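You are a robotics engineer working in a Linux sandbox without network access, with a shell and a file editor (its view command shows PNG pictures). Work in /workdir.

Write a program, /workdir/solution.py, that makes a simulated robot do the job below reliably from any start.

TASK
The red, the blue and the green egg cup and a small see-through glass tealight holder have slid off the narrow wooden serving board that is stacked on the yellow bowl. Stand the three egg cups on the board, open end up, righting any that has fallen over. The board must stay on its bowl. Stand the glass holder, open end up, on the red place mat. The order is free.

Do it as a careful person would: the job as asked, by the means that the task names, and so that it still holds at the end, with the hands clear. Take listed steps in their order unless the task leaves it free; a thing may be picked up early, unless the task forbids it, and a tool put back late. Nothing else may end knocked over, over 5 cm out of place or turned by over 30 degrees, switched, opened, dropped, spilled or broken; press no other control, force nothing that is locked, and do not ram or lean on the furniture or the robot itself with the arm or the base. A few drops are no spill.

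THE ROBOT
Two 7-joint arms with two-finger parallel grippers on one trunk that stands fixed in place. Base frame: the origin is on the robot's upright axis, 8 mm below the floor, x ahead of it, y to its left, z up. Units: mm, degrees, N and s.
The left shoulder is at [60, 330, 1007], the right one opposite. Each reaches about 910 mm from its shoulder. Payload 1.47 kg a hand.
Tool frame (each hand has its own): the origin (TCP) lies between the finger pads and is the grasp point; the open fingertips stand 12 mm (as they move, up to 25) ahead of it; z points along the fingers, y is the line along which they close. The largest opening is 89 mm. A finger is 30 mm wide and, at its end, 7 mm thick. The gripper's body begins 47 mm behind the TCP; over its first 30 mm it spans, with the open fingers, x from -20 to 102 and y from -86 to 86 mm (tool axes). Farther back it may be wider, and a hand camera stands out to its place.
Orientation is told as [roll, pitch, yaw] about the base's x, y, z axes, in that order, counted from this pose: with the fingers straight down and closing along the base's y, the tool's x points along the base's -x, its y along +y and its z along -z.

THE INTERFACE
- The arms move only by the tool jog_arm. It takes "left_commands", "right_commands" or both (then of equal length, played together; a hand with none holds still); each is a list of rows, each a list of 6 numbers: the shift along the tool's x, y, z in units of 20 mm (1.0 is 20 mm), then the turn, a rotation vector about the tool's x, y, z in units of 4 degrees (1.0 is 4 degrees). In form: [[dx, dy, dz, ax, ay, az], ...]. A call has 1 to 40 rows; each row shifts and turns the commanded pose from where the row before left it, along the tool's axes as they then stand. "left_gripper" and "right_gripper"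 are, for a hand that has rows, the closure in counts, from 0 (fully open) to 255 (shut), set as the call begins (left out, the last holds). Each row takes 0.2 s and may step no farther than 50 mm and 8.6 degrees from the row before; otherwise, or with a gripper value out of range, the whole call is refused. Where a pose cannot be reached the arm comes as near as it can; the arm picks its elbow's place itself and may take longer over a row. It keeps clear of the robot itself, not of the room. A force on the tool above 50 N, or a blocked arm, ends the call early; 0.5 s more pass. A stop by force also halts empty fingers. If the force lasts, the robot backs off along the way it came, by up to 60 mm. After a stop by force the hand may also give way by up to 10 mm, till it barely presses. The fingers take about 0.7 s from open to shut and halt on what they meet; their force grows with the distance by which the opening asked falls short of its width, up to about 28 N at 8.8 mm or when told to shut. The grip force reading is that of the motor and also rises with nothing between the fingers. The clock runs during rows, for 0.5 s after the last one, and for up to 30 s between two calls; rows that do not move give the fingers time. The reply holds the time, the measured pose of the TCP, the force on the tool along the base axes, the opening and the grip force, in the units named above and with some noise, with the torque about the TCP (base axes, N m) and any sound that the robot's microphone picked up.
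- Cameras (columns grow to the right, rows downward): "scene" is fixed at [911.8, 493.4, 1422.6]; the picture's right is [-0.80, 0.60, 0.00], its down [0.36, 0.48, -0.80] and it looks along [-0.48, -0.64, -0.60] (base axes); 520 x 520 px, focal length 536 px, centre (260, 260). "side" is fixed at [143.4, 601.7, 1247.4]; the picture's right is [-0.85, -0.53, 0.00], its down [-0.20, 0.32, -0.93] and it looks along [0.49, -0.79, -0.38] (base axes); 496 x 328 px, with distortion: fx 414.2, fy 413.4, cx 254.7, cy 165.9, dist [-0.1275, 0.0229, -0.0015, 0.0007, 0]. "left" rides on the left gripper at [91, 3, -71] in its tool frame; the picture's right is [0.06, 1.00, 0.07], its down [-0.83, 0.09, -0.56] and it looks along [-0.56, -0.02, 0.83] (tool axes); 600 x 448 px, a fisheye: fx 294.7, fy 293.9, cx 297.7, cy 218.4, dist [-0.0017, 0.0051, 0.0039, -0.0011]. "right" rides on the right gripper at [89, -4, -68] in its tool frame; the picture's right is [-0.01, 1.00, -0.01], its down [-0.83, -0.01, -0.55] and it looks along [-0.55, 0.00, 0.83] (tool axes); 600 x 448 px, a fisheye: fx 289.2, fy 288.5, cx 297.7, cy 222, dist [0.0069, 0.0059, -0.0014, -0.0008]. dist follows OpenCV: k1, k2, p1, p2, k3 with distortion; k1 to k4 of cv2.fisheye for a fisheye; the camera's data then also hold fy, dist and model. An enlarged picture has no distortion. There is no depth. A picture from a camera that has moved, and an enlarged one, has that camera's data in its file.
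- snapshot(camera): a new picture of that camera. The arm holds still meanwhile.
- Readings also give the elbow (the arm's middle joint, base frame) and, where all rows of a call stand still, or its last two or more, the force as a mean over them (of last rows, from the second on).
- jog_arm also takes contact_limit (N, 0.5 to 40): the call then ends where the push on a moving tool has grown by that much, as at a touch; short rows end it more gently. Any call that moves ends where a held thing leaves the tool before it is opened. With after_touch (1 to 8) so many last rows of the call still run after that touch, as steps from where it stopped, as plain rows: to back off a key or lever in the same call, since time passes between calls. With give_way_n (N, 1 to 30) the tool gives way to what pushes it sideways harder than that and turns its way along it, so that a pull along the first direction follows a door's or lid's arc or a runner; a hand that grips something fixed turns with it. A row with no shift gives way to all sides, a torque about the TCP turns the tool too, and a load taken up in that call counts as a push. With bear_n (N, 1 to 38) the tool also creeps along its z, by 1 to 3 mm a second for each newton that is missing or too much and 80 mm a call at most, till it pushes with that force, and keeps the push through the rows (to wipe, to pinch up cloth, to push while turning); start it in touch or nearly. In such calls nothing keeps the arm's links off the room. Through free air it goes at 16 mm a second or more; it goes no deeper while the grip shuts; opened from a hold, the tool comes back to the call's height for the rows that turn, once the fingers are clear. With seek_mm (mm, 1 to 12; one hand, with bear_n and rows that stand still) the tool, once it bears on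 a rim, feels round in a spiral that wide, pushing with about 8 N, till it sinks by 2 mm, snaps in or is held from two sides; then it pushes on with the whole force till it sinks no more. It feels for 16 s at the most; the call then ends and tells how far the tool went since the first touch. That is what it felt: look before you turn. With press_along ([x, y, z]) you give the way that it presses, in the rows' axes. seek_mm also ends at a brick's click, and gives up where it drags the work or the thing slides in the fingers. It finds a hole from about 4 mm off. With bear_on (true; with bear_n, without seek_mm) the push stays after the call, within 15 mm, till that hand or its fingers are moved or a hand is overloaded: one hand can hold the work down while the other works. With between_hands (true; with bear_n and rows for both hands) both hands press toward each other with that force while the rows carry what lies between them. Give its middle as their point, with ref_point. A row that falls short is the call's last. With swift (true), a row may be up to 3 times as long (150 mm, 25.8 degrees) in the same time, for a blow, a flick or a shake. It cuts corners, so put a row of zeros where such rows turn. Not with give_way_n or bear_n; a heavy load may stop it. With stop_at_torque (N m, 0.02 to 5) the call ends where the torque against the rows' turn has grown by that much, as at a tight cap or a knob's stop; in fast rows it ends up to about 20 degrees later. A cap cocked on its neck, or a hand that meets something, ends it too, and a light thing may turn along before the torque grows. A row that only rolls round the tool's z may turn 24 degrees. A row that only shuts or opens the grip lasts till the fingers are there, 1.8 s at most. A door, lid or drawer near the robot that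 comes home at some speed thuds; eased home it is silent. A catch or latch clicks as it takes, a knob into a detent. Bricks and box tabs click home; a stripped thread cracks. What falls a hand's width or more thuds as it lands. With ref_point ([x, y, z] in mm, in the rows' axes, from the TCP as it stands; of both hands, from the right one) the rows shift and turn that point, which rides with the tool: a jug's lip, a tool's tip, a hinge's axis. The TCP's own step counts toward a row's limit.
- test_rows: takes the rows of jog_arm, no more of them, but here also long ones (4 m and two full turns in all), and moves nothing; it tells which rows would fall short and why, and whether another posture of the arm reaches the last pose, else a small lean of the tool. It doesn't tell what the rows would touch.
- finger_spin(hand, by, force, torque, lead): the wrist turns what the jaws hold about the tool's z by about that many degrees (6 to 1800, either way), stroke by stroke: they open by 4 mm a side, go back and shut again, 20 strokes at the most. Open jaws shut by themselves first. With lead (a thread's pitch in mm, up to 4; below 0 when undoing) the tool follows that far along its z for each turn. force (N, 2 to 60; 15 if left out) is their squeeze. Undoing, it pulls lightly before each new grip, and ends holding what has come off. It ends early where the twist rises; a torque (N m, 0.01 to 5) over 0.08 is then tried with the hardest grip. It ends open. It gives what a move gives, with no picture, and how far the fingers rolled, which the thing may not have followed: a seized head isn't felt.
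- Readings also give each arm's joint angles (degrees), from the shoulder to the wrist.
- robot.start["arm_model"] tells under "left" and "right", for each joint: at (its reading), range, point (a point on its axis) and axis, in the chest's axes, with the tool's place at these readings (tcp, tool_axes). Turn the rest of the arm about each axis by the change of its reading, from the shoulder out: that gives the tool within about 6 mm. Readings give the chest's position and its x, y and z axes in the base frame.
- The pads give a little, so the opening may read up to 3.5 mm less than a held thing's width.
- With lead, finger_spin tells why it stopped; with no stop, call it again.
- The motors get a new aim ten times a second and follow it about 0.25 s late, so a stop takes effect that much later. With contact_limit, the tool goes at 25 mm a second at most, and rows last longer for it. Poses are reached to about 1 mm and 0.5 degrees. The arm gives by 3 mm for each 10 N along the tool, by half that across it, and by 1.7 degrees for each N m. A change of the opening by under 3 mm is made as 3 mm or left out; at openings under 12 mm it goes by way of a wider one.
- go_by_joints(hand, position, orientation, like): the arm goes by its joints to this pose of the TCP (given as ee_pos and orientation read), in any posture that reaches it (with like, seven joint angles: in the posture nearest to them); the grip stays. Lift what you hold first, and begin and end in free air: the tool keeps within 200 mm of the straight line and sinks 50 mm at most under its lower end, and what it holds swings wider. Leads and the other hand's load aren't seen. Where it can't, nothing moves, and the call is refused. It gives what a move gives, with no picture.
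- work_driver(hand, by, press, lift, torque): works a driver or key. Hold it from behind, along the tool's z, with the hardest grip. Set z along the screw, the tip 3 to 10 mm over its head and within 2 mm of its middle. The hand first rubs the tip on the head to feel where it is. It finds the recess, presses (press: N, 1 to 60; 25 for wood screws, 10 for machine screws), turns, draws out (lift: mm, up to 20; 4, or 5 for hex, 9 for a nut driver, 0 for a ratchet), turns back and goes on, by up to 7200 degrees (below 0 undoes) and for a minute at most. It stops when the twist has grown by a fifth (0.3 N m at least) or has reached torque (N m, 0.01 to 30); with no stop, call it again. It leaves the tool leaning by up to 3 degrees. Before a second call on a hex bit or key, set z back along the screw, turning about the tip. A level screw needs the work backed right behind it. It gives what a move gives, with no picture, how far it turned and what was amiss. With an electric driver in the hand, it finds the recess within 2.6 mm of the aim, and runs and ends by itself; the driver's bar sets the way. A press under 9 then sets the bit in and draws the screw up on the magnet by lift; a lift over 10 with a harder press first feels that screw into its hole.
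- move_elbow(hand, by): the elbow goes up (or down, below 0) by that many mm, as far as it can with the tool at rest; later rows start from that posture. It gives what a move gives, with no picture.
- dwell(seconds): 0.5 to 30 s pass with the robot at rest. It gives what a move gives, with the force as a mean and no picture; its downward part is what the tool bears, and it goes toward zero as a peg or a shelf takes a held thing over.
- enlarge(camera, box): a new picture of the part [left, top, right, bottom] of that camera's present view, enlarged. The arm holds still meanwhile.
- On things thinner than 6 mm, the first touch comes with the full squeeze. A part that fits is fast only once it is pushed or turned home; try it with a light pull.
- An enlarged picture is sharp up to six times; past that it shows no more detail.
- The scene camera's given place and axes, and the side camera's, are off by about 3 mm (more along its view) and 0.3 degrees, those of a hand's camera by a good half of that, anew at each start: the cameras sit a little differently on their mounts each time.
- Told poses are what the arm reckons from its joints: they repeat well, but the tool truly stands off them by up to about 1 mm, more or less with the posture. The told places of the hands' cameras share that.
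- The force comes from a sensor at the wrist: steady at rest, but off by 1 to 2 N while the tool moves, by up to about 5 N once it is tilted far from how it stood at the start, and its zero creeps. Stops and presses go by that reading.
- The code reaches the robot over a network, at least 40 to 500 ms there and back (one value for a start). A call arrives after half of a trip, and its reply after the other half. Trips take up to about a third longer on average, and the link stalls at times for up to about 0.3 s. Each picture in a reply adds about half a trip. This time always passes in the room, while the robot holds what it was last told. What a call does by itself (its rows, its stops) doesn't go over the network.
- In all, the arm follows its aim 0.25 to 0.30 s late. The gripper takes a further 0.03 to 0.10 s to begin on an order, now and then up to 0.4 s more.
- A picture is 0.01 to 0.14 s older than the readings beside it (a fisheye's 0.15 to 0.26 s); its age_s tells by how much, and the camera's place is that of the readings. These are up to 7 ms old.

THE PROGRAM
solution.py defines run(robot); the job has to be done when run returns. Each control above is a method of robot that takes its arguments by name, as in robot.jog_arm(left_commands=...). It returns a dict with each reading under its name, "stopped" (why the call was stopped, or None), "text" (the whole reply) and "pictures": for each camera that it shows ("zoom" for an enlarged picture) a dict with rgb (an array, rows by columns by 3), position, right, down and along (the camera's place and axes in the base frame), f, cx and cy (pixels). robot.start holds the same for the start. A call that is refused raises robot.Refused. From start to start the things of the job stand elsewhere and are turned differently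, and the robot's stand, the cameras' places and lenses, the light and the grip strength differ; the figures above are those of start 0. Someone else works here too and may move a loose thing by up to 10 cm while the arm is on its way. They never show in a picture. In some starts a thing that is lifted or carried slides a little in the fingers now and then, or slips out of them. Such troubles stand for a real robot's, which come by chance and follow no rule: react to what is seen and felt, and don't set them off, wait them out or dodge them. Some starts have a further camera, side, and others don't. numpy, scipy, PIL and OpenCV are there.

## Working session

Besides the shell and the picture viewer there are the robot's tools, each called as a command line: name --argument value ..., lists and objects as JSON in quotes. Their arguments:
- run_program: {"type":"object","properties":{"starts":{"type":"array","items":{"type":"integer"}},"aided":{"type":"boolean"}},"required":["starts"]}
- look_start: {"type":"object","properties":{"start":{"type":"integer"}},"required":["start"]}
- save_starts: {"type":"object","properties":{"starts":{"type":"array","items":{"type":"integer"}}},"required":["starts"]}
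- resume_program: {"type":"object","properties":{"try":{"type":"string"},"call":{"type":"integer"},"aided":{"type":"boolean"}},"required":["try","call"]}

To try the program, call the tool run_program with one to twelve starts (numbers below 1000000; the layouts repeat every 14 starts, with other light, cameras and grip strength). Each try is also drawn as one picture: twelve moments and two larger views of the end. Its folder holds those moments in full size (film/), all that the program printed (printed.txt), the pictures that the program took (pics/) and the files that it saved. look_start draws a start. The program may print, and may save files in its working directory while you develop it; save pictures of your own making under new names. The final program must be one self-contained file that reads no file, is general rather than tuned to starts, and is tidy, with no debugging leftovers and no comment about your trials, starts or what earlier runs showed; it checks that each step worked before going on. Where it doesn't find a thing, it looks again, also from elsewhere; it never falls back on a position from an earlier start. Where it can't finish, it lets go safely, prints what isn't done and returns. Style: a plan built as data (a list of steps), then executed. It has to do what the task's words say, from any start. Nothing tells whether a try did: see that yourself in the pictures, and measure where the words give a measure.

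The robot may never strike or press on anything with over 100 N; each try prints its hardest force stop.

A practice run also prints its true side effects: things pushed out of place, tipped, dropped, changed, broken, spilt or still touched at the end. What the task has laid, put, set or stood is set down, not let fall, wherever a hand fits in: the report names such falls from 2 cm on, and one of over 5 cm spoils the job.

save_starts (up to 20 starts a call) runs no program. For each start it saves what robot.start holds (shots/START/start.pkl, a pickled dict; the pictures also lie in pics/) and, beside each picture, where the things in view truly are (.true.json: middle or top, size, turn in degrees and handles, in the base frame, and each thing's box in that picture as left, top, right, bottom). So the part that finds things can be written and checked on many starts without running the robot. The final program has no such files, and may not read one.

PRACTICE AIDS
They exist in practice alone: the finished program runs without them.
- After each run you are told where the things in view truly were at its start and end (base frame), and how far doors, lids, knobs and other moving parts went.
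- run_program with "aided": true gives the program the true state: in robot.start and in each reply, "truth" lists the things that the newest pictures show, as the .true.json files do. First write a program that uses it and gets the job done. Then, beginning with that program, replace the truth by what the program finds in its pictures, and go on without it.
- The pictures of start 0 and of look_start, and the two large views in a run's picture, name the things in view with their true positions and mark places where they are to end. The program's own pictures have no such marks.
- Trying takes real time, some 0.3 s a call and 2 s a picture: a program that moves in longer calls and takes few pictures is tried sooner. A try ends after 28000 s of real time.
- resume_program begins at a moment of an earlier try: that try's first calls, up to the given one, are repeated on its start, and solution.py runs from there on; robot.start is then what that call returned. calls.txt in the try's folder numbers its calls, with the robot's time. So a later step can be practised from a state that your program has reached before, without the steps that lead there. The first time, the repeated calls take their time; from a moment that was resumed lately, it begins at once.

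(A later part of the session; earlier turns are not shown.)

View /workdir/view/a.png

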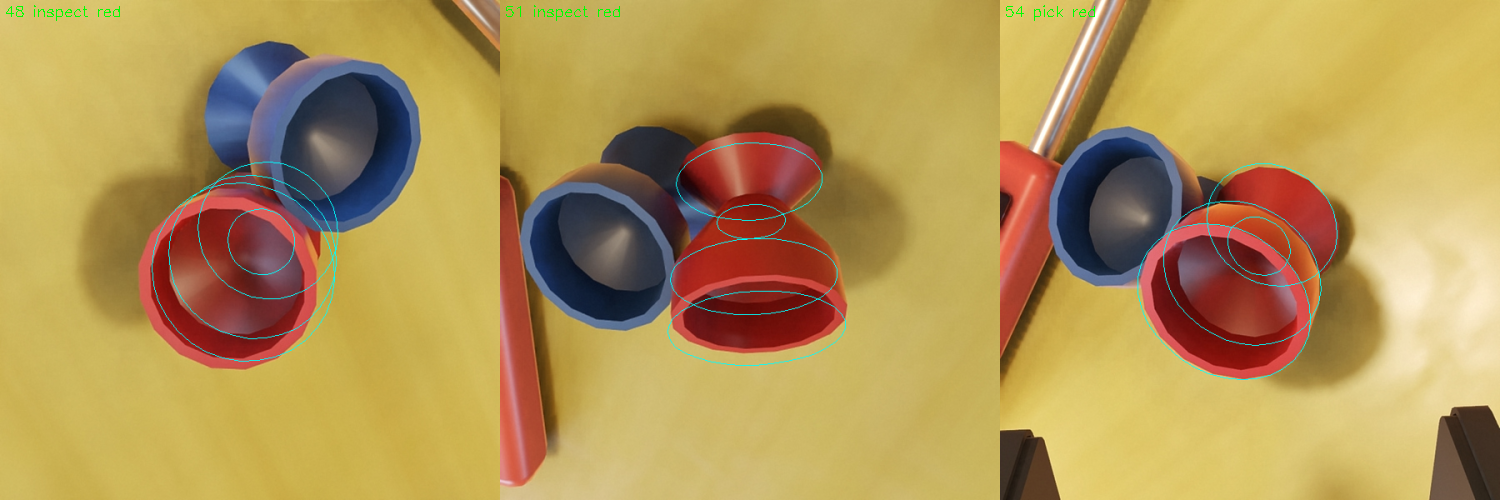

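```bash
cd /workdir && wc -l src/*.py && cat src/70_job.py
```

```text
  173 src/10_geometry.py
   86 src/20_view.py
  178 src/30_scene.py
  103 src/40_find.py
   83 src/42_table.py
  362 src/44_cups.py
  142 src/50_arm.py
  313 src/60_plan.py
  319 src/70_job.py
 1759 total
# ---------------------------------------------------------------- the job

Step = namedtuple("Step", "action things", defaults=[()])

# Where the left camera stands and looks in a survey; the right one mirrors it. The arm rests at the last.
LOOKOUTS = np.array([((480, 170, 1190), (520, 150, 750)), ((740, 140, 1180), (680, 120, 750)),
                     ((760, 440, 1180), (660, 330, 750)), ((480, 540, 1180), (520, 400, 750))], float)
SQUEEZE = 14.0
MAX_ROUNDS = 40
MAX_ATTEMPTS = 10
MAX_CHOICES = 25
UNREADABLE = (ValueError, IndexError, ZeroDivisionError, cv2.error)  # from fits to pictures that show nothing usable


class Job:
    """The robot, what it knows of the table, and the actions that plans are made of."""

    def __init__(self, robot):
        self.arms = [Arm(robot, hand) for hand in HANDS]
        self.arm = None           # the arm that is away from its rest
        self.way_out = []         # waypoints that lead its hand out of a tight place
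        self.grip = None          # how it holds its load
        self.scene = None
        self.felt_table = None
        self.views = []           # from the last survey
        self.close_ups = []       # of the thing that was inspected last
        self.in_doubt = True      # whether things may lie otherwise than the scene says
        self.handled = False      # whether anything was touched since the last survey
        self.attempts = Counter()

    def plan(self):
        """The steps from here to the end of the job, as far as the scene is known."""
        if self.in_doubt:
            return [Step(self.survey)] if self.attempts["scene"] < 5 else []
        if self.felt_table is None and self.attempts["table"] < 3:
            return [Step(self.feel_table)]
        names = [name for name in self.left_to_do() if self.attempts[name] < MAX_ATTEMPTS]
        found = sorted((name for name in names if name in self.scene.things), key=self.turn_of)
        if found:
            return [Step(action, (name,)) for name in found for action in (self.inspect, self.pick, self.put)]
        if self.handled:
            return [Step(self.survey)]
        return [Step(self.search, (name,)) for name in names[:1]]

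    def recovery(self):
        """The steps that free the hand after a setback; each is tried whether or not the last one worked."""
        self.in_doubt = True
        return [Step(self.put_aside), Step(self.let_go), Step(self.back_out)]

    def left_to_do(self):
        return [name for name in (GLASS, *CUPS) if self.scene is None or not self.scene.in_place(name)]

    def turn_of(self, name):
        """The glass comes first, then cups that lean on others, then those that are easiest to take."""
        if name == GLASS:
            return -math.inf
        cup = self.scene.things[name]
        planner = Planner(self.scene, self.arms_by_reach(cup.centre)[0], name)
        return next(planner.grasps(cup), (math.inf,))[0] - 50 * (22 * DEG < cup.tilt < 70 * DEG)

    # ---- moving about

    def rest(self):
        """Bring the working arm back to its rest, high over its side of the table."""
        arm = self.arm
        if self.grip is not None:
            raise Setback(f"the {arm.hand} hand is not free")
        if arm is not None:
            end = arm.aim(*LOOKOUTS[-1] * (1, arm.side, 1))
            above = arm.pose.shifted(UP * max(end.p[2] - arm.pose.p[2], 0))
            arm.move(Planner(self.scene, arm).route(arm.pose, end, arm.opening) or [above, end])
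            self.arm = None

    def arms_by_reach(self, place):
        return sorted(self.arms, key=lambda arm: norm(arm.shoulder - place))

    def call_on(self, place, second_choice=False):
        """Make the arm that is nearer to this place the working one."""
        arm = self.arms_by_reach(place)[second_choice]
        if arm is not self.arm:
            self.rest()
        self.arm = arm
        return arm

    def choose(self, planner, options, poses_of, opening, held=None):
        """The first option whose poses the arm can get to and go through, and the route there."""
        for _, option in itertools.islice(options, MAX_CHOICES):
            poses = poses_of(option)
            route = planner.route(self.arm.pose, poses[0], opening(option), held)
            if route and self.arm.can_follow(route + poses[1:]):
                return option, route
        raise Setback(f"the {self.arm.hand} arm finds no clear way")

    def back_out(self):
        if self.way_out:
            self.arm.move(self.way_out, 8.0)
            self.way_out = []

    # ---- looking

    def survey(self):
        """Look over the whole table with both hands' cameras, from somewhat other places each time."""
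        self.attempts.update(["survey", "scene"])
        self.rest()
        self.views = []
        lookouts = LOOKOUTS + 25 * level(137.5 * DEG * self.attempts["survey"]) * (self.attempts["survey"] > 1)
        for arm in reversed(self.arms):
            arm.unwind()
            for lookout in lookouts * (1, arm.side, 1):
                arm.move([arm.aim(*lookout)], opening=FULL_OPENING)
                self.views.append(arm.snapshot())
        self.take_stock(self.views)

    def take_stock(self, views):
        scene = read_scene(views, self.felt_table)
        if scene is None:
            raise Setback("the board on its bowl or the mat is not to be seen")
        self.scene, self.in_doubt, self.handled = scene, False, False
        self.attempts["scene"] = 0

    def visit(self, thing, earlier):
        """Bring the camera to where it sees the thing from a new side."""
        planner = Planner(self.scene, self.arm, thing.name)
        _, route = self.choose(planner, planner.viewpoints(thing, earlier), lambda pose: [pose], lambda _: FULL_OPENING)
        self.arm.move(route, opening=FULL_OPENING)

    def search(self, name):
        """Look under the board's ends and round the bowl for a thing that the survey did not show."""
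        self.attempts[name] += 3
        board, views = self.scene.board, []
        for offset in ((-120, 0), (120, 0), (0, 105), (0, -105)):
            hideout = Vessel(name, board.frame.to_base(np.append(offset, 0)), UP, CUP_OUTLINE)
            hideout = hideout.resting_on(self.scene.table)
            self.call_on(hideout.centre)
            for count in (0, 1):
                self.visit(hideout, views[len(views) - count:])
                views.append(self.arm.snapshot())
        self.take_stock(self.views + views)

    def feel_table(self):
        """Touch the bare table with the fingertips to learn its exact height."""
        self.attempts["table"] += 1
        arm = self.call_on(self.arms[0].shoulder, self.attempts["table"] == 3)
        planner = Planner(self.scene, arm)
        poses = [Pose(spot + fingertip(0) * UP, tilted(arm.bearing(spot), 0.0)) for spot in planner.free_spots]
        pose, route = self.choose(planner, enumerate(poses), lambda pose: way_from(pose, (40 * UP, -10 * UP)),
                                  lambda _: FULL_OPENING)
        arm.move(route, opening=0.0)
        arm.move([pose.shifted(16 * UP)], contact_limit=4.0)
        self.way_out = route[-1:]
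        touched = arm.sink_to_touch(pose.p[2], pose.p[2] - 12)
        error = arm.pose.p[2] - pose.p[2]
        self.back_out()
        if not touched or abs(error) > 9:
            raise Setback("the touch does not agree with the pictures")
        self.scene = self.scene.raised(error)
        self.felt_table = self.scene.table

    def inspect(self, name):
        """Look at the thing closely from two sides, to see exactly where and how it lies."""
        self.attempts[name] += 1
        scene, thing = self.scene, self.scene.things[name]
        goal = work_grid(scene.table).reshape(-1, 3)[scene.mat.argmax()] if name == GLASS else thing.centre
        self.call_on((thing.centre + goal) / 2, self.attempts[name] in (6, 9))
        self.close_ups = []
        for _ in range(2):
            self.visit(thing, self.close_ups)
            self.close_ups.append(self.arm.zoom(thing.centre))
        self.locate(thing, self.close_ups, any_way_up=True)

    def locate(self, thing, views, any_way_up=False):
        found = refit(self.scene, thing, views, any_way_up)
        if found is None:
            raise Setback(f"the {thing.name} one is not where it was expected")
        self.scene.things[thing.name] = found
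        return found

    # ---- handling

    def holds_load(self):
        return self.grip is not None and self.arm.opening > self.grip.width - SQUEEZE + 4

    def check_load(self):
        if not self.holds_load():
            raise Setback(f"the {self.grip.held.name} one is not in the fingers")

    def pick(self, name):
        """Grip the thing and lift it clear."""
        if self.scene.in_place(name):
            return
        arm, thing = self.arm, self.scene.things[name]
        planner = Planner(self.scene, arm, name)
        grip, route = self.choose(
            planner, planner.grasps(thing),
            lambda g: way_from(g.pose, [*g.empty_way[::-1], 0, *g.laden_way]), lambda g: g.opening)
        arm.move(route, opening=grip.opening)
        last_look = arm.zoom(thing.centre)
        shift = self.locate(thing, self.close_ups + [last_look] * 2).centre - thing.centre
        if norm(shift) > 8:
            raise Setback(f"the {name} one has moved")
        grip = grip._replace(pose=grip.pose.shifted(shift * (1, 1, 0)))
        self.handled, self.way_out = True, way_from(grip.pose, grip.empty_way)
        arm.move(self.way_out[::-1] + [grip.pose], 4.0, contact_limit=4.0)
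        self.grip = grip
        arm.set_opening(grip.width - SQUEEZE)
        self.check_load()
        if arm.opening > grip.width + 6:
            raise Setback(f"the {name} one sits askew in the fingers")
        self.way_out = []
        arm.move(way_from(grip.pose, grip.laden_way), 6.0)
        self.check_load()

    def look_at_load(self):
        """How the load sits in the fingers now. The glass is only felt: its goal leaves room for a slide."""
        self.check_load()
        arm, held = self.arm, self.grip.held
        if held.name != GLASS:
            held = refit_load(self.scene, arm.zoom(arm.pose.to_base(held.centre)), held)
            self.grip = self.grip._replace(held=held)
        return held

    def carry(self, to_goal):
        """Bring the load over a place where it can be set down, aiming anew when it slides on the way."""
        arm, width, held = self.arm, self.grip.width, self.look_at_load()
        planner = Planner(self.scene, arm, held.name)
        for _ in range(4):
            landing, route = self.choose(
                planner, planner.set_downs(held, width, arm.pose, to_goal),
                lambda g: way_from(g.pose, [*g.laden_way, 0, *g.empty_way]), lambda _: width, held)
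            arm.move(route, 22.0)
            held = self.look_at_load()
            if norm(held.centre - landing.held.centre) < 4 and angle_between(held.axis, landing.held.axis) < 9 * DEG:
                break
        return landing

    def check_board(self):
        """Make sure, with both hands' cameras, that the cups on the board stand where the scene says."""
        scene = self.scene
        cups = [scene.things[name] for name in CUPS if name != self.grip.held.name and scene.in_place(name)]
        if cups:
            views = [arm.snapshot() if arm is self.arm else arm.zoom(scene.board.top + 20 * UP, 170) for arm in self.arms]
            for cup in cups:
                if shifted_on_board(scene, cup, views):
                    raise Setback(f"the {cup.name} one has moved on the board")

    def land(self, to_goal):
        """Lower the load until it touches at the expected height, or twice at the same height a little above."""
        arm, errors = self.arm, []
        for _ in range(3):
            landing = self.carry(to_goal)
            hover, height = arm.pose, landing.pose.p[2]
            on_board = self.scene.over_board(landing.held.carried_to(landing.pose))
            if on_board:
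                self.check_board()
            touched = arm.sink_to_touch(height, height - (13 if on_board else 28))
            self.check_load()
            error = arm.pose.p[2] - height
            if touched and (error < 8 or error < 25 and any(abs(error - other) < 2 for other in errors)):
                return landing
            errors.append(error)
            arm.move([hover], 6.0)
        raise Setback(f"the {landing.held.name} one finds no footing")

    def put(self, name, to_goal=True):
        """Set the load down: at its goal, or on the table if it has to be gripped anew."""
        if self.grip is None:
            return
        arm, landing = self.arm, self.land(to_goal)
        thing = self.grip.held.carried_to(arm.pose)
        self.release(landing)
        self.scene.things[name] = thing = settled(thing, self.scene.floor_under(thing))
        self.back_out()
        if norm(self.locate(thing, [arm.zoom(thing.centre)]).centre - thing.centre) > 20:
            raise Setback(f"the {name} one did not stay where it was put")

    def release(self, grip):
        self.way_out = way_from(self.arm.pose, grip.empty_way)
        self.arm.set_opening(max(grip.opening, self.arm.opening + 10))
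        self.grip = None

    def put_aside(self):
        if self.holds_load() and not self.way_out:
            self.put(self.grip.held.name, to_goal=False)

    def let_go(self):
        """Open the fingers; a load that is still in the air is first lowered until it touches."""
        if self.holds_load() and not self.way_out:
            lowest = self.grip.held.carried_to(self.arm.pose).rings()[..., 2].min()
            height = self.arm.pose.p[2] - lowest + self.scene.table
            self.arm.sink_to_touch(height, height - 40)
        if self.grip is not None:
            _, way = Planner(self.scene, self.arm, self.grip.held.name).empty_way(self.arm.pose, self.grip.opening)
            self.release(self.grip._replace(empty_way=way))


def execute(steps):
    """Carry out the steps in order; False if one of them met with a setback."""
    try:
        for step in steps:
            step.action(*step.things)
    except (Setback, *UNREADABLE) as setback:
        print(f"Setback: {setback}.")
        return False
    return True


def run(robot):
    job = Job(robot)
    for _ in range(MAX_ROUNDS):
        steps = job.plan()
        if not steps:
            break
        if not execute(steps):
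            for step in job.recovery():
                execute([step])
    execute([Step(job.rest)])
    for name in job.left_to_do():
        print("Not done:", "the glass holder does not stand on the mat." if name == GLASS
              else f"the {name} egg cup does not stand on the board.")
```

```bash
cd /workdir && cat src/60_plan.py
```

```text
# ---------------------------------------------------------------- choosing grips and paths

# A grasp or a set-down: the tool's pose, the opening that clears the thing, the offsets that lead the
# empty and the laden hand away from that pose, the thing in the tool frame, and its width in the grip.
Grip = namedtuple("Grip", "pose opening empty_way laden_way held width")

STAND_OFF = 64.0
LIFT = 30.0
HOVER = 54.0  # clears a standing cup, and keeps a load that slides down the pads off the table
ROUTE_GAP = 20.0
LEAST_GAP = 2.0
FLOOR_GAP = 3.0
TILTS = np.array([0, 10, -10, 20, -20, 30, -28, -35, 40, 52, 60, 65, 69]) * DEG
GRIP_SPOTS = np.array(list(itertools.product(np.arange(-24, 25, 2.0), np.arange(-6, 41, 2.0))))
CRUISING_HEIGHTS = (60, 80, 110, 140, 165, 190, 220, 260, 310, 370)
# Costs of places along the board from the bowl's middle, and of setting a thing on the table at a tilt to grip it anew.
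BOARD_SLOTS = {-55: 0.0, 0: 0.6, 55: 1.2, -68: 3.5, 68: 3.5, -28: 4.0, 28: 4.0, -84: 4.5, 84: 4.5, -100: 5.0, 100: 5.0}
DETOURS = {0: 6.0, 86.5: 11.0, -86.5: 11.0, 180: 18.0}


def tilted(heading, tilt, roll=0.0):
    """Tool axes with the camera toward heading and the fingers tilted toward it."""
    return rotation(roll * level(heading)) @ tool_axes(-tilt * level(heading + 90 * DEG), heading)


def hand_depth(axes, opening):
    """How far the hand reaches below its TCP."""
    return -min((points @ axes[2]).min() for points in hand_points(round(opening)))


def way_from(pose, offsets):
    return [pose.shifted(offset) for offset in offsets]


def retreats(pose):
    """Straight ways out of a pose that keep to the plane between the pads."""
    back, closing = -pose.R[:, 2], pose.R[:, 1]
    return [[STAND_OFF * unit(way - closing * (way @ closing))] for way in (back, UP, back * (1, 1, 0.3))]


def crowding(gap):
    return 8 * math.exp((LEAST_GAP - gap) / 4) if gap >= LEAST_GAP else math.inf


def cheapest(options, evaluate):
    """Yield (cost, result) in rising order, evaluating no more of the (base cost, option) pairs than needed."""
    ready = []
    for base, option in sorted((o for o in options if o[0] < math.inf), key=lambda o: o[0]) + [(math.inf, None)]:
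        ready.sort(key=lambda entry: -entry[0])
        while ready and ready[-1][0] <= base + 0.2 + 0.04 * len(ready):
            yield ready.pop()
        if option is not None:
            extra, result = evaluate(*option)
            if extra < math.inf:
                ready.append((base + extra, result))


def holds(thing, axes, floor):
    """Good ways to have the thing between the pads with the tool so turned: (cost, held, width)."""
    axis = thing.axis @ axes
    endwise = abs(axis[1]) > 0.7
    aligned = unit(axis * ((0, 1, 0) if endwise else (1, 0, 1)))
    tip = fingertip(2 * thing.radius)

    def depth_in_pad(offsets):
        x, z = np.moveaxis(GRIP_SPOTS[:, None] + offsets, 2, 0)
        return np.minimum(PAD_HALF_WIDTH - abs(x), np.minimum(tip - z, z - tip + PAD_LENGTH))

    if endwise:
        purchase = np.minimum(depth_in_pad(circle(thing.radius - 3)[:, :2]).max(1), depth_in_pad(0.0)[:, 0] + 12)
        seat, widths = depth_in_pad(0.0)[:, 0] + 6, np.full(len(GRIP_SPOTS), 2 * thing.half_height)
    else:
        heights = np.linspace(-thing.half_height, thing.half_height, 22)
        radii = np.interp(heights, thing.outline[:, 1], thing.outline[:, 0])
        depths = depth_in_pad(heights[:, None] * aligned[::2])
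        widest = np.where(depths > -3, radii, 0).max(1)
        band = radii > widest[:, None] - 0.9
        purchase, seat = np.where(band, depths, -1).max(1), (band * depths).sum(1) / band.sum(1)
        on_foot = widest < thing.radius - 1
        purchase[on_foot] = np.where(widest[on_foot] == radii[0], np.minimum(depths[on_foot, 0], 7), -1)
        seat, widths = np.where(on_foot, purchase, seat), 2 * widest
    rise = -GRIP_SPOTS @ axes[2, ::2]
    spare = thing.centre[2] + rise - hand_depth(axes, 2 * thing.radius) - floor
    back = GRIP_SPOTS[:, 1] + ((thing.rings() - thing.centre) @ axes[:, 2]).min()
    cost = (0.25 * np.maximum(0, 10 - purchase) + 0.2 * np.maximum(0, 14 - seat) + 0.03 * norm(GRIP_SPOTS - (0, 14))
            + 0.3 * np.maximum(0, 7 - spare) + (angle_between(axis, aligned) / (9 * DEG)) ** 2)
    cost[(purchase < 3) | (spare < FLOOR_GAP) | (back < max(-38, tip - 30 - thing.radius))] = math.inf
    shallow = cost - 0.36 * GRIP_SPOTS[:, 1]
    return [(cost[i], replace(thing, centre=np.insert(GRIP_SPOTS[i], 1, 0), axis=aligned), widths[i])
            for i in {cost.argmin(), shallow.argmin(), (shallow + 0.6 * rise).argmin()} if cost[i] < math.inf]


def resting_tilts(held):
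    """The tool tilts at which the held thing can be set down, each with the thing's own tilt in degrees."""
    if abs(held.axis[1]) > 0.7:
        return [(0.0, 86.5), (20 * DEG, 86.5)]
    upright = math.atan2(held.axis[0], -held.axis[2])
    options = [(wrap(upright + lean * DEG), lean) for lean in DETOURS]
    return [(tilt, lean) for tilt, lean in options if -42 * DEG < tilt < 73 * DEG]


class Planner:
    """Chooses what one arm does in a scene, by how much room each choice leaves."""

    def __init__(self, scene, arm, name=None):
        self.scene, self.arm, self.name = scene, arm, name

    def hand_gaps(self, pose, opening, ignore=None):
        """How far the hand and the forearm stay from each obstacle."""
        wrist = self.arm.posture(pose)[0]
        arm = wrist + np.array([[0], [90]]) * unit(self.arm.shoulder + 150 * UP - wrist)
        gaps = self.scene.distances(np.vstack([arm, pose.to_base(np.vstack(hand_points(round(opening))))]), ignore)
        return np.minimum(gaps[:, :2].min(1) - 70, gaps[:, 2:].min(1))

    def hand_gap(self, pose, opening, ignore=None):
        return self.hand_gaps(pose, opening, ignore).min()

    def load_gaps(self, pose, held):
        return self.scene.distances(held.carried_to(pose).rings().reshape(-1, 3), held.name).min(1)

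    def all_gaps(self, pose, opening, held):
        """The gaps from the hand and from its load to each obstacle, and to the table, which needs half the room."""
        lowest = pose.p[2] - hand_depth(pose.R, opening)
        if held is None:
            return np.append(self.hand_gaps(pose, opening), 2 * (lowest - self.scene.table))
        lowest = min(lowest, held.carried_to(pose).rings()[..., 2].min())
        return np.hstack([self.hand_gaps(pose, opening, held.name), self.load_gaps(pose, held),
                          2 * (lowest - self.scene.table)])

    def route(self, start, end, opening, held=None):
        """Waypoints of a low path to end that keeps its distance, or None. A load is kept lower still."""
        ends = [(pose, self.all_gaps(pose, opening, held)) for pose in (start, end)]

        def risk(pose):
            """An obstacle that is near at an end of the path may be as near only round that end."""
            gaps = self.all_gaps(pose, opening, held)
            excused = np.min([near - 3 + 0.3 * max(pose.travel_to(place) - 25, 0) for place, near in ends], 0)
            return crowding(gaps[gaps < np.minimum(excused, ROUTE_GAP)].min(initial=math.inf) / 2 + 1) / 2

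        def evaluate(*path):
            waypoints = [b for a, b in zip(path, path[1:]) if a.travel_to(b) > 0] or [end]
            return sum(map(risk, self.arm.trace([path[0]] + waypoints, 14, 6 * DEG))), waypoints

        def shaft(pose):
            """A place at or beside the pose from which the hand can rise."""
            sides = [pose.shifted(side) for side in circle(40.0, count=8)]
            options = [(0.0, (pose,))] + [(1.5 + 0.1 * self.arm.strain(side), (side,)) for side in sides]
            rated = cheapest(options, lambda foot: (evaluate(pose, foot, foot.shifted(140 * UP))[0], foot))
            return next(rated, (None, pose))[1]

        first, last = shaft(start), shaft(end)
        paths, lowest = ([], max(start.p[2], end.p[2])) if held else ([(0.0, (start, end))], 0.0)
        for height in sorted({max(self.scene.table + rise, lowest) for rise in CRUISING_HEIGHTS}):
            up, down = (pose.shifted(UP * max(height - pose.p[2], 0)) for pose in (first, last))
            cost = (height - self.scene.table) / (60 if held else 300)
            paths.append((cost, (start, first, up, down, last, end)))
            for turning_place in (up.p, down.p) if held else ():
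                turn = [Pose(turning_place, up.R), Pose(turning_place, down.R)]
                if all(self.arm.strain(pose) < math.inf for pose in turn):
                    paths.append((cost + 0.7, (start, first, up, *turn, down, last, end)))
        return next(cheapest(paths, evaluate), (None, None))[1]

    def best_way(self, pose, ways, gap_at):
        """The cost of the best of these ways from the pose, each a list of offsets, and that way."""
        def evaluate(way):
            stops = self.arm.trace([pose] + way_from(pose, way), 12, 1)
            return crowding(min(gap_at(stop) for stop in stops)), way

        return next(cheapest([(0.3 * i, (way,)) for i, way in enumerate(ways)], evaluate), (math.inf, []))

    def empty_way(self, pose, opening):
        """The best way to draw the open fingers off what stands between them, and its cost."""
        return self.best_way(pose, retreats(pose), lambda stop: self.hand_gap(stop, opening, self.name))

    def room_for(self, pose, held, width, aside=None):
        """The cost of opening the fingers at this pose and of coming and going, and the Grip that does it.
        The load goes straight up or down, unless a direction is given in which it may be drawn aside."""
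        cost, opening = min((crowding(self.hand_gap(pose, opening, self.name)) + extra, opening)
                            for opening, extra in ((min(width + 19, FULL_OPENING), 0.0), (width + 11, 1.0)))
        empty_cost, empty = self.empty_way(pose, opening) if cost < math.inf else (cost, [])
        if not empty:
            return math.inf, None
        allowances = np.maximum(0.0, 9 - self.load_gaps(pose, held))
        lifts = [[HOVER * UP]] if aside is None else [
            [LIFT * UP], [6 * UP + 12 * aside, 10 * UP + 45 * aside, LIFT * UP + 55 * aside], *retreats(pose)]
        laden_cost, laden = self.best_way(pose, lifts, lambda stop: min(self.hand_gap(stop, width, self.name),
                                                                        *self.load_gaps(stop, held) + allowances))
        return max(cost, empty_cost) + laden_cost / 2, Grip(pose, opening, empty, laden, held, width)

    @cached_property
    def free_spots(self):
        """Roomy places on the bare table, in easy reach, for setting a thing down to grip it anew."""
        scene = self.scene
        grid = work_grid(scene.table + 25, 15.0)
        room = np.minimum(scene.distance(grid, self.name), scene.distance(grid + 55 * UP, self.name))
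        inside = read_map(scene.top, grid)
        score = (np.minimum(room, 160) / 25 + np.minimum(inside, 130) / 20
                 - abs(norm((grid - self.arm.shoulder)[..., :2]) - 520) / 50 - norm(grid - scene.board.top) / 200)
        return [p - 25 * UP for p, _ in peaks((score + 20) * (room > 60) * (inside > 60), grid, 2, 80)]

    @cached_property
    def goals(self):
        """Where the thing is to stand, each place with a cost. Cups stand over the bowl, where the board can't tip."""
        scene, board = self.scene, self.scene.board
        if self.name == GLASS:
            grid = work_grid(scene.table + MAT_THICKNESS)
            score = np.minimum(scene.mat, 150) - 0.5 * np.maximum(norm((grid - self.arm.shoulder)[..., :2]), 600)
            middle = grid[scene.mat > 0.9 * scene.mat.max()].mean(0)
            score = (score + 500 - 0.1 * norm(grid - middle)) * (scene.mat > 70)
            return [(place, 1.0 * i) for i, (place, _) in enumerate(peaks(score, grid, 3, 60))]
        along = level(board.heading) * np.sign(level(board.heading) @ (0, self.arm.side, 0))
        middle = board.top + along * ((scene.bowl.centre - board.top) @ along)
        return [(middle + along * offset, cost) for offset, cost in BOARD_SLOTS.items()]

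    @lru_cache(maxsize=256)
    def righting_cost(self, place, degrees):
        """How awkward it is to take a thing from its open end when it lies at this place with that heading."""
        heading = degrees * DEG
        tcp = np.array(place) + 18 * level(heading) + 36 * UP
        poses = Pose(tcp, tilted(heading, -25 * DEG)), Pose(tcp, tilted(heading + math.pi, 65 * DEG))
        return min(12.0, *(3 * self.arm.strain(pose) + crowding(self.hand_gap(pose, FULL_OPENING, self.name) / 2 - 4)
                           for pose in poses))

    def detour_cost(self, place, axis):
        """What it adds to leave the thing on the table in this way; leaving it as it was gains nothing."""
        before = self.scene.things[self.name]
        cost = 8.0 * (norm((before.centre - place)[:2]) < 40 and before.axis @ axis > 0.9)
        return cost + (self.righting_cost(tuple(place), round(heading_of(axis) / DEG)) if abs(axis[2]) < 0.5 else 0.0)

    def set_downs(self, held, width, near=None, to_goal=True):
        """Ways to set the held thing down, best first: at its goal if it can stand there, else on the table."""
        options = []
        for tilt, lean in resting_tilts(held):
            height = -held.carried_to(Pose(np.zeros(3), tilted(0.0, tilt))).rings(32)[..., 2].min()
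            shortfall = max(0.0, hand_depth(tilted(0.0, tilt), width) + 2 - height)
            if shortfall > 12:
                continue
            for heading in self.scene.board.heading + np.arange(0, 360, 15) * DEG:
                axes = tilted(heading, tilt)
                places = [(spot, DETOURS[lean] + 0.5 * i + self.detour_cost(spot, axes @ held.axis))
                          for i, spot in enumerate(self.free_spots)]
                for place, cost in places + (self.goals if to_goal and lean == 0 else []):
                    pose = Pose(place - (axes @ held.centre) * (1, 1, 0) + (height + 1.05 * shortfall) * UP, axes)
                    cost += self.arm.strain(pose) + 0.5 * (tilt / (45 * DEG)) ** 2 + 1.5 * shortfall
                    if near is not None and cost < math.inf:
                        cost += 0.15 * abs(self.arm.posture(pose)[1] - self.arm.posture(near)[1])
                    options.append((cost, (pose,)))

        def evaluate(pose):
            others = [t for t in self.scene.things.values() if t.name != self.name]
            rings = held.carried_to(pose).rings().reshape(-1, 3)
            if any(other.distance(rings).min() < 5 for other in others):
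                return math.inf, None
            return self.room_for(pose, held, width)

        return cheapest(options, evaluate)

    def grasps(self, thing):
        """Ways to take the thing up, best first, counting in what can then be done with it."""
        floor = self.scene.floor_under(thing) or thing.rings()[..., 2].min()
        if abs(thing.axis[2]) > 0.99:
            turns = [(heading, 0.0) for heading in np.arange(0, 360, 10) * DEG]
        else:
            sides = (0, 90, 180, 270) if abs(thing.axis[2]) < 0.2 else (0, 180)
            turns = [(heading_of(thing.axis) + (side + skew) * DEG, roll * DEG)
                     for side in sides for skew in (0, -14, 14) for roll in (0, -12, 12, -24, 24)]
        options = []
        for (heading, roll), tilt in itertools.product(turns, TILTS):
            axes = tilted(heading, tilt, roll)
            if self.arm.strain(Pose(thing.centre - 20 * axes[:, 2], axes)) == math.inf:
                continue
            for cost, held, width in holds(thing, axes, floor):
                pose = Pose(thing.centre - axes @ held.centre, axes)
                later = min((DETOURS[lean] if lean else 0.0 for _, lean in resting_tilts(held)), default=math.inf)
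                cost += self.arm.strain(pose) + 0.7 * (tilt / (45 * DEG)) ** 2 + (roll / (24 * DEG)) ** 2
                options.append((cost + later, (pose, held, width, later)))
        around = circle(1.0, count=16)
        room = self.scene.distance(thing.centre + 30 * around + thing.half_height * UP, self.name)
        outlooks = {}

        def evaluate(pose, held, width, later):
            cost, grip = self.room_for(pose, held, width, around[room.argmax()])
            if cost == math.inf:
                return cost, None
            key = (*(held.centre / 6).round(), *(held.axis * 12).round())
            if key not in outlooks:
                outlooks[key] = next(self.set_downs(held, width), (math.inf, None))[0]
            return cost + outlooks[key] - later, grip

        return cheapest(options, evaluate)

    def viewpoints(self, thing, earlier):
        """Poses that show the thing from another side than the earlier views did, best first."""
        here, options = self.arm.pose, []
        for rise, heading in itertools.product(np.array([25, 40, 55, 70]) * DEG, np.arange(0, 360, 30) * DEG):
            toward = level(heading) * math.cos(rise) + UP * math.sin(rise)
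            apart = min((angle_between(toward, view.position - thing.centre) for view in earlier), default=math.pi)
            cost = 6 * max(0.0, 55 * DEG - apart) + 2 * abs(rise - (70 if thing.name == GLASS else 50) * DEG)
            for roll in np.arange(-135, 180, 45) * DEG:
                pose = self.arm.aim(thing.centre + 290 * toward, thing.centre, roll)
                effort = (norm(pose.p - here.p) / 400 + norm(pose.R - here.R).sum() / 4
                          + 0.8 * angle_between(pose.R[:, 2], -UP) ** 2)
                if pose.R[2, 2] < -0.35:
                    options.append((cost + effort + self.arm.strain(pose), (pose,)))

        def evaluate(pose):
            hidden = self.scene.hidden(thing.rings(8), pose.to_base(self.arm.camera.p), thing.name).mean()
            low = pose.p[2] - hand_depth(pose.R, FULL_OPENING) - self.scene.table
            return 8 * hidden + crowding(min(self.hand_gap(pose, FULL_OPENING), low - 40) - 30), pose

        return cheapest(options, evaluate)
```

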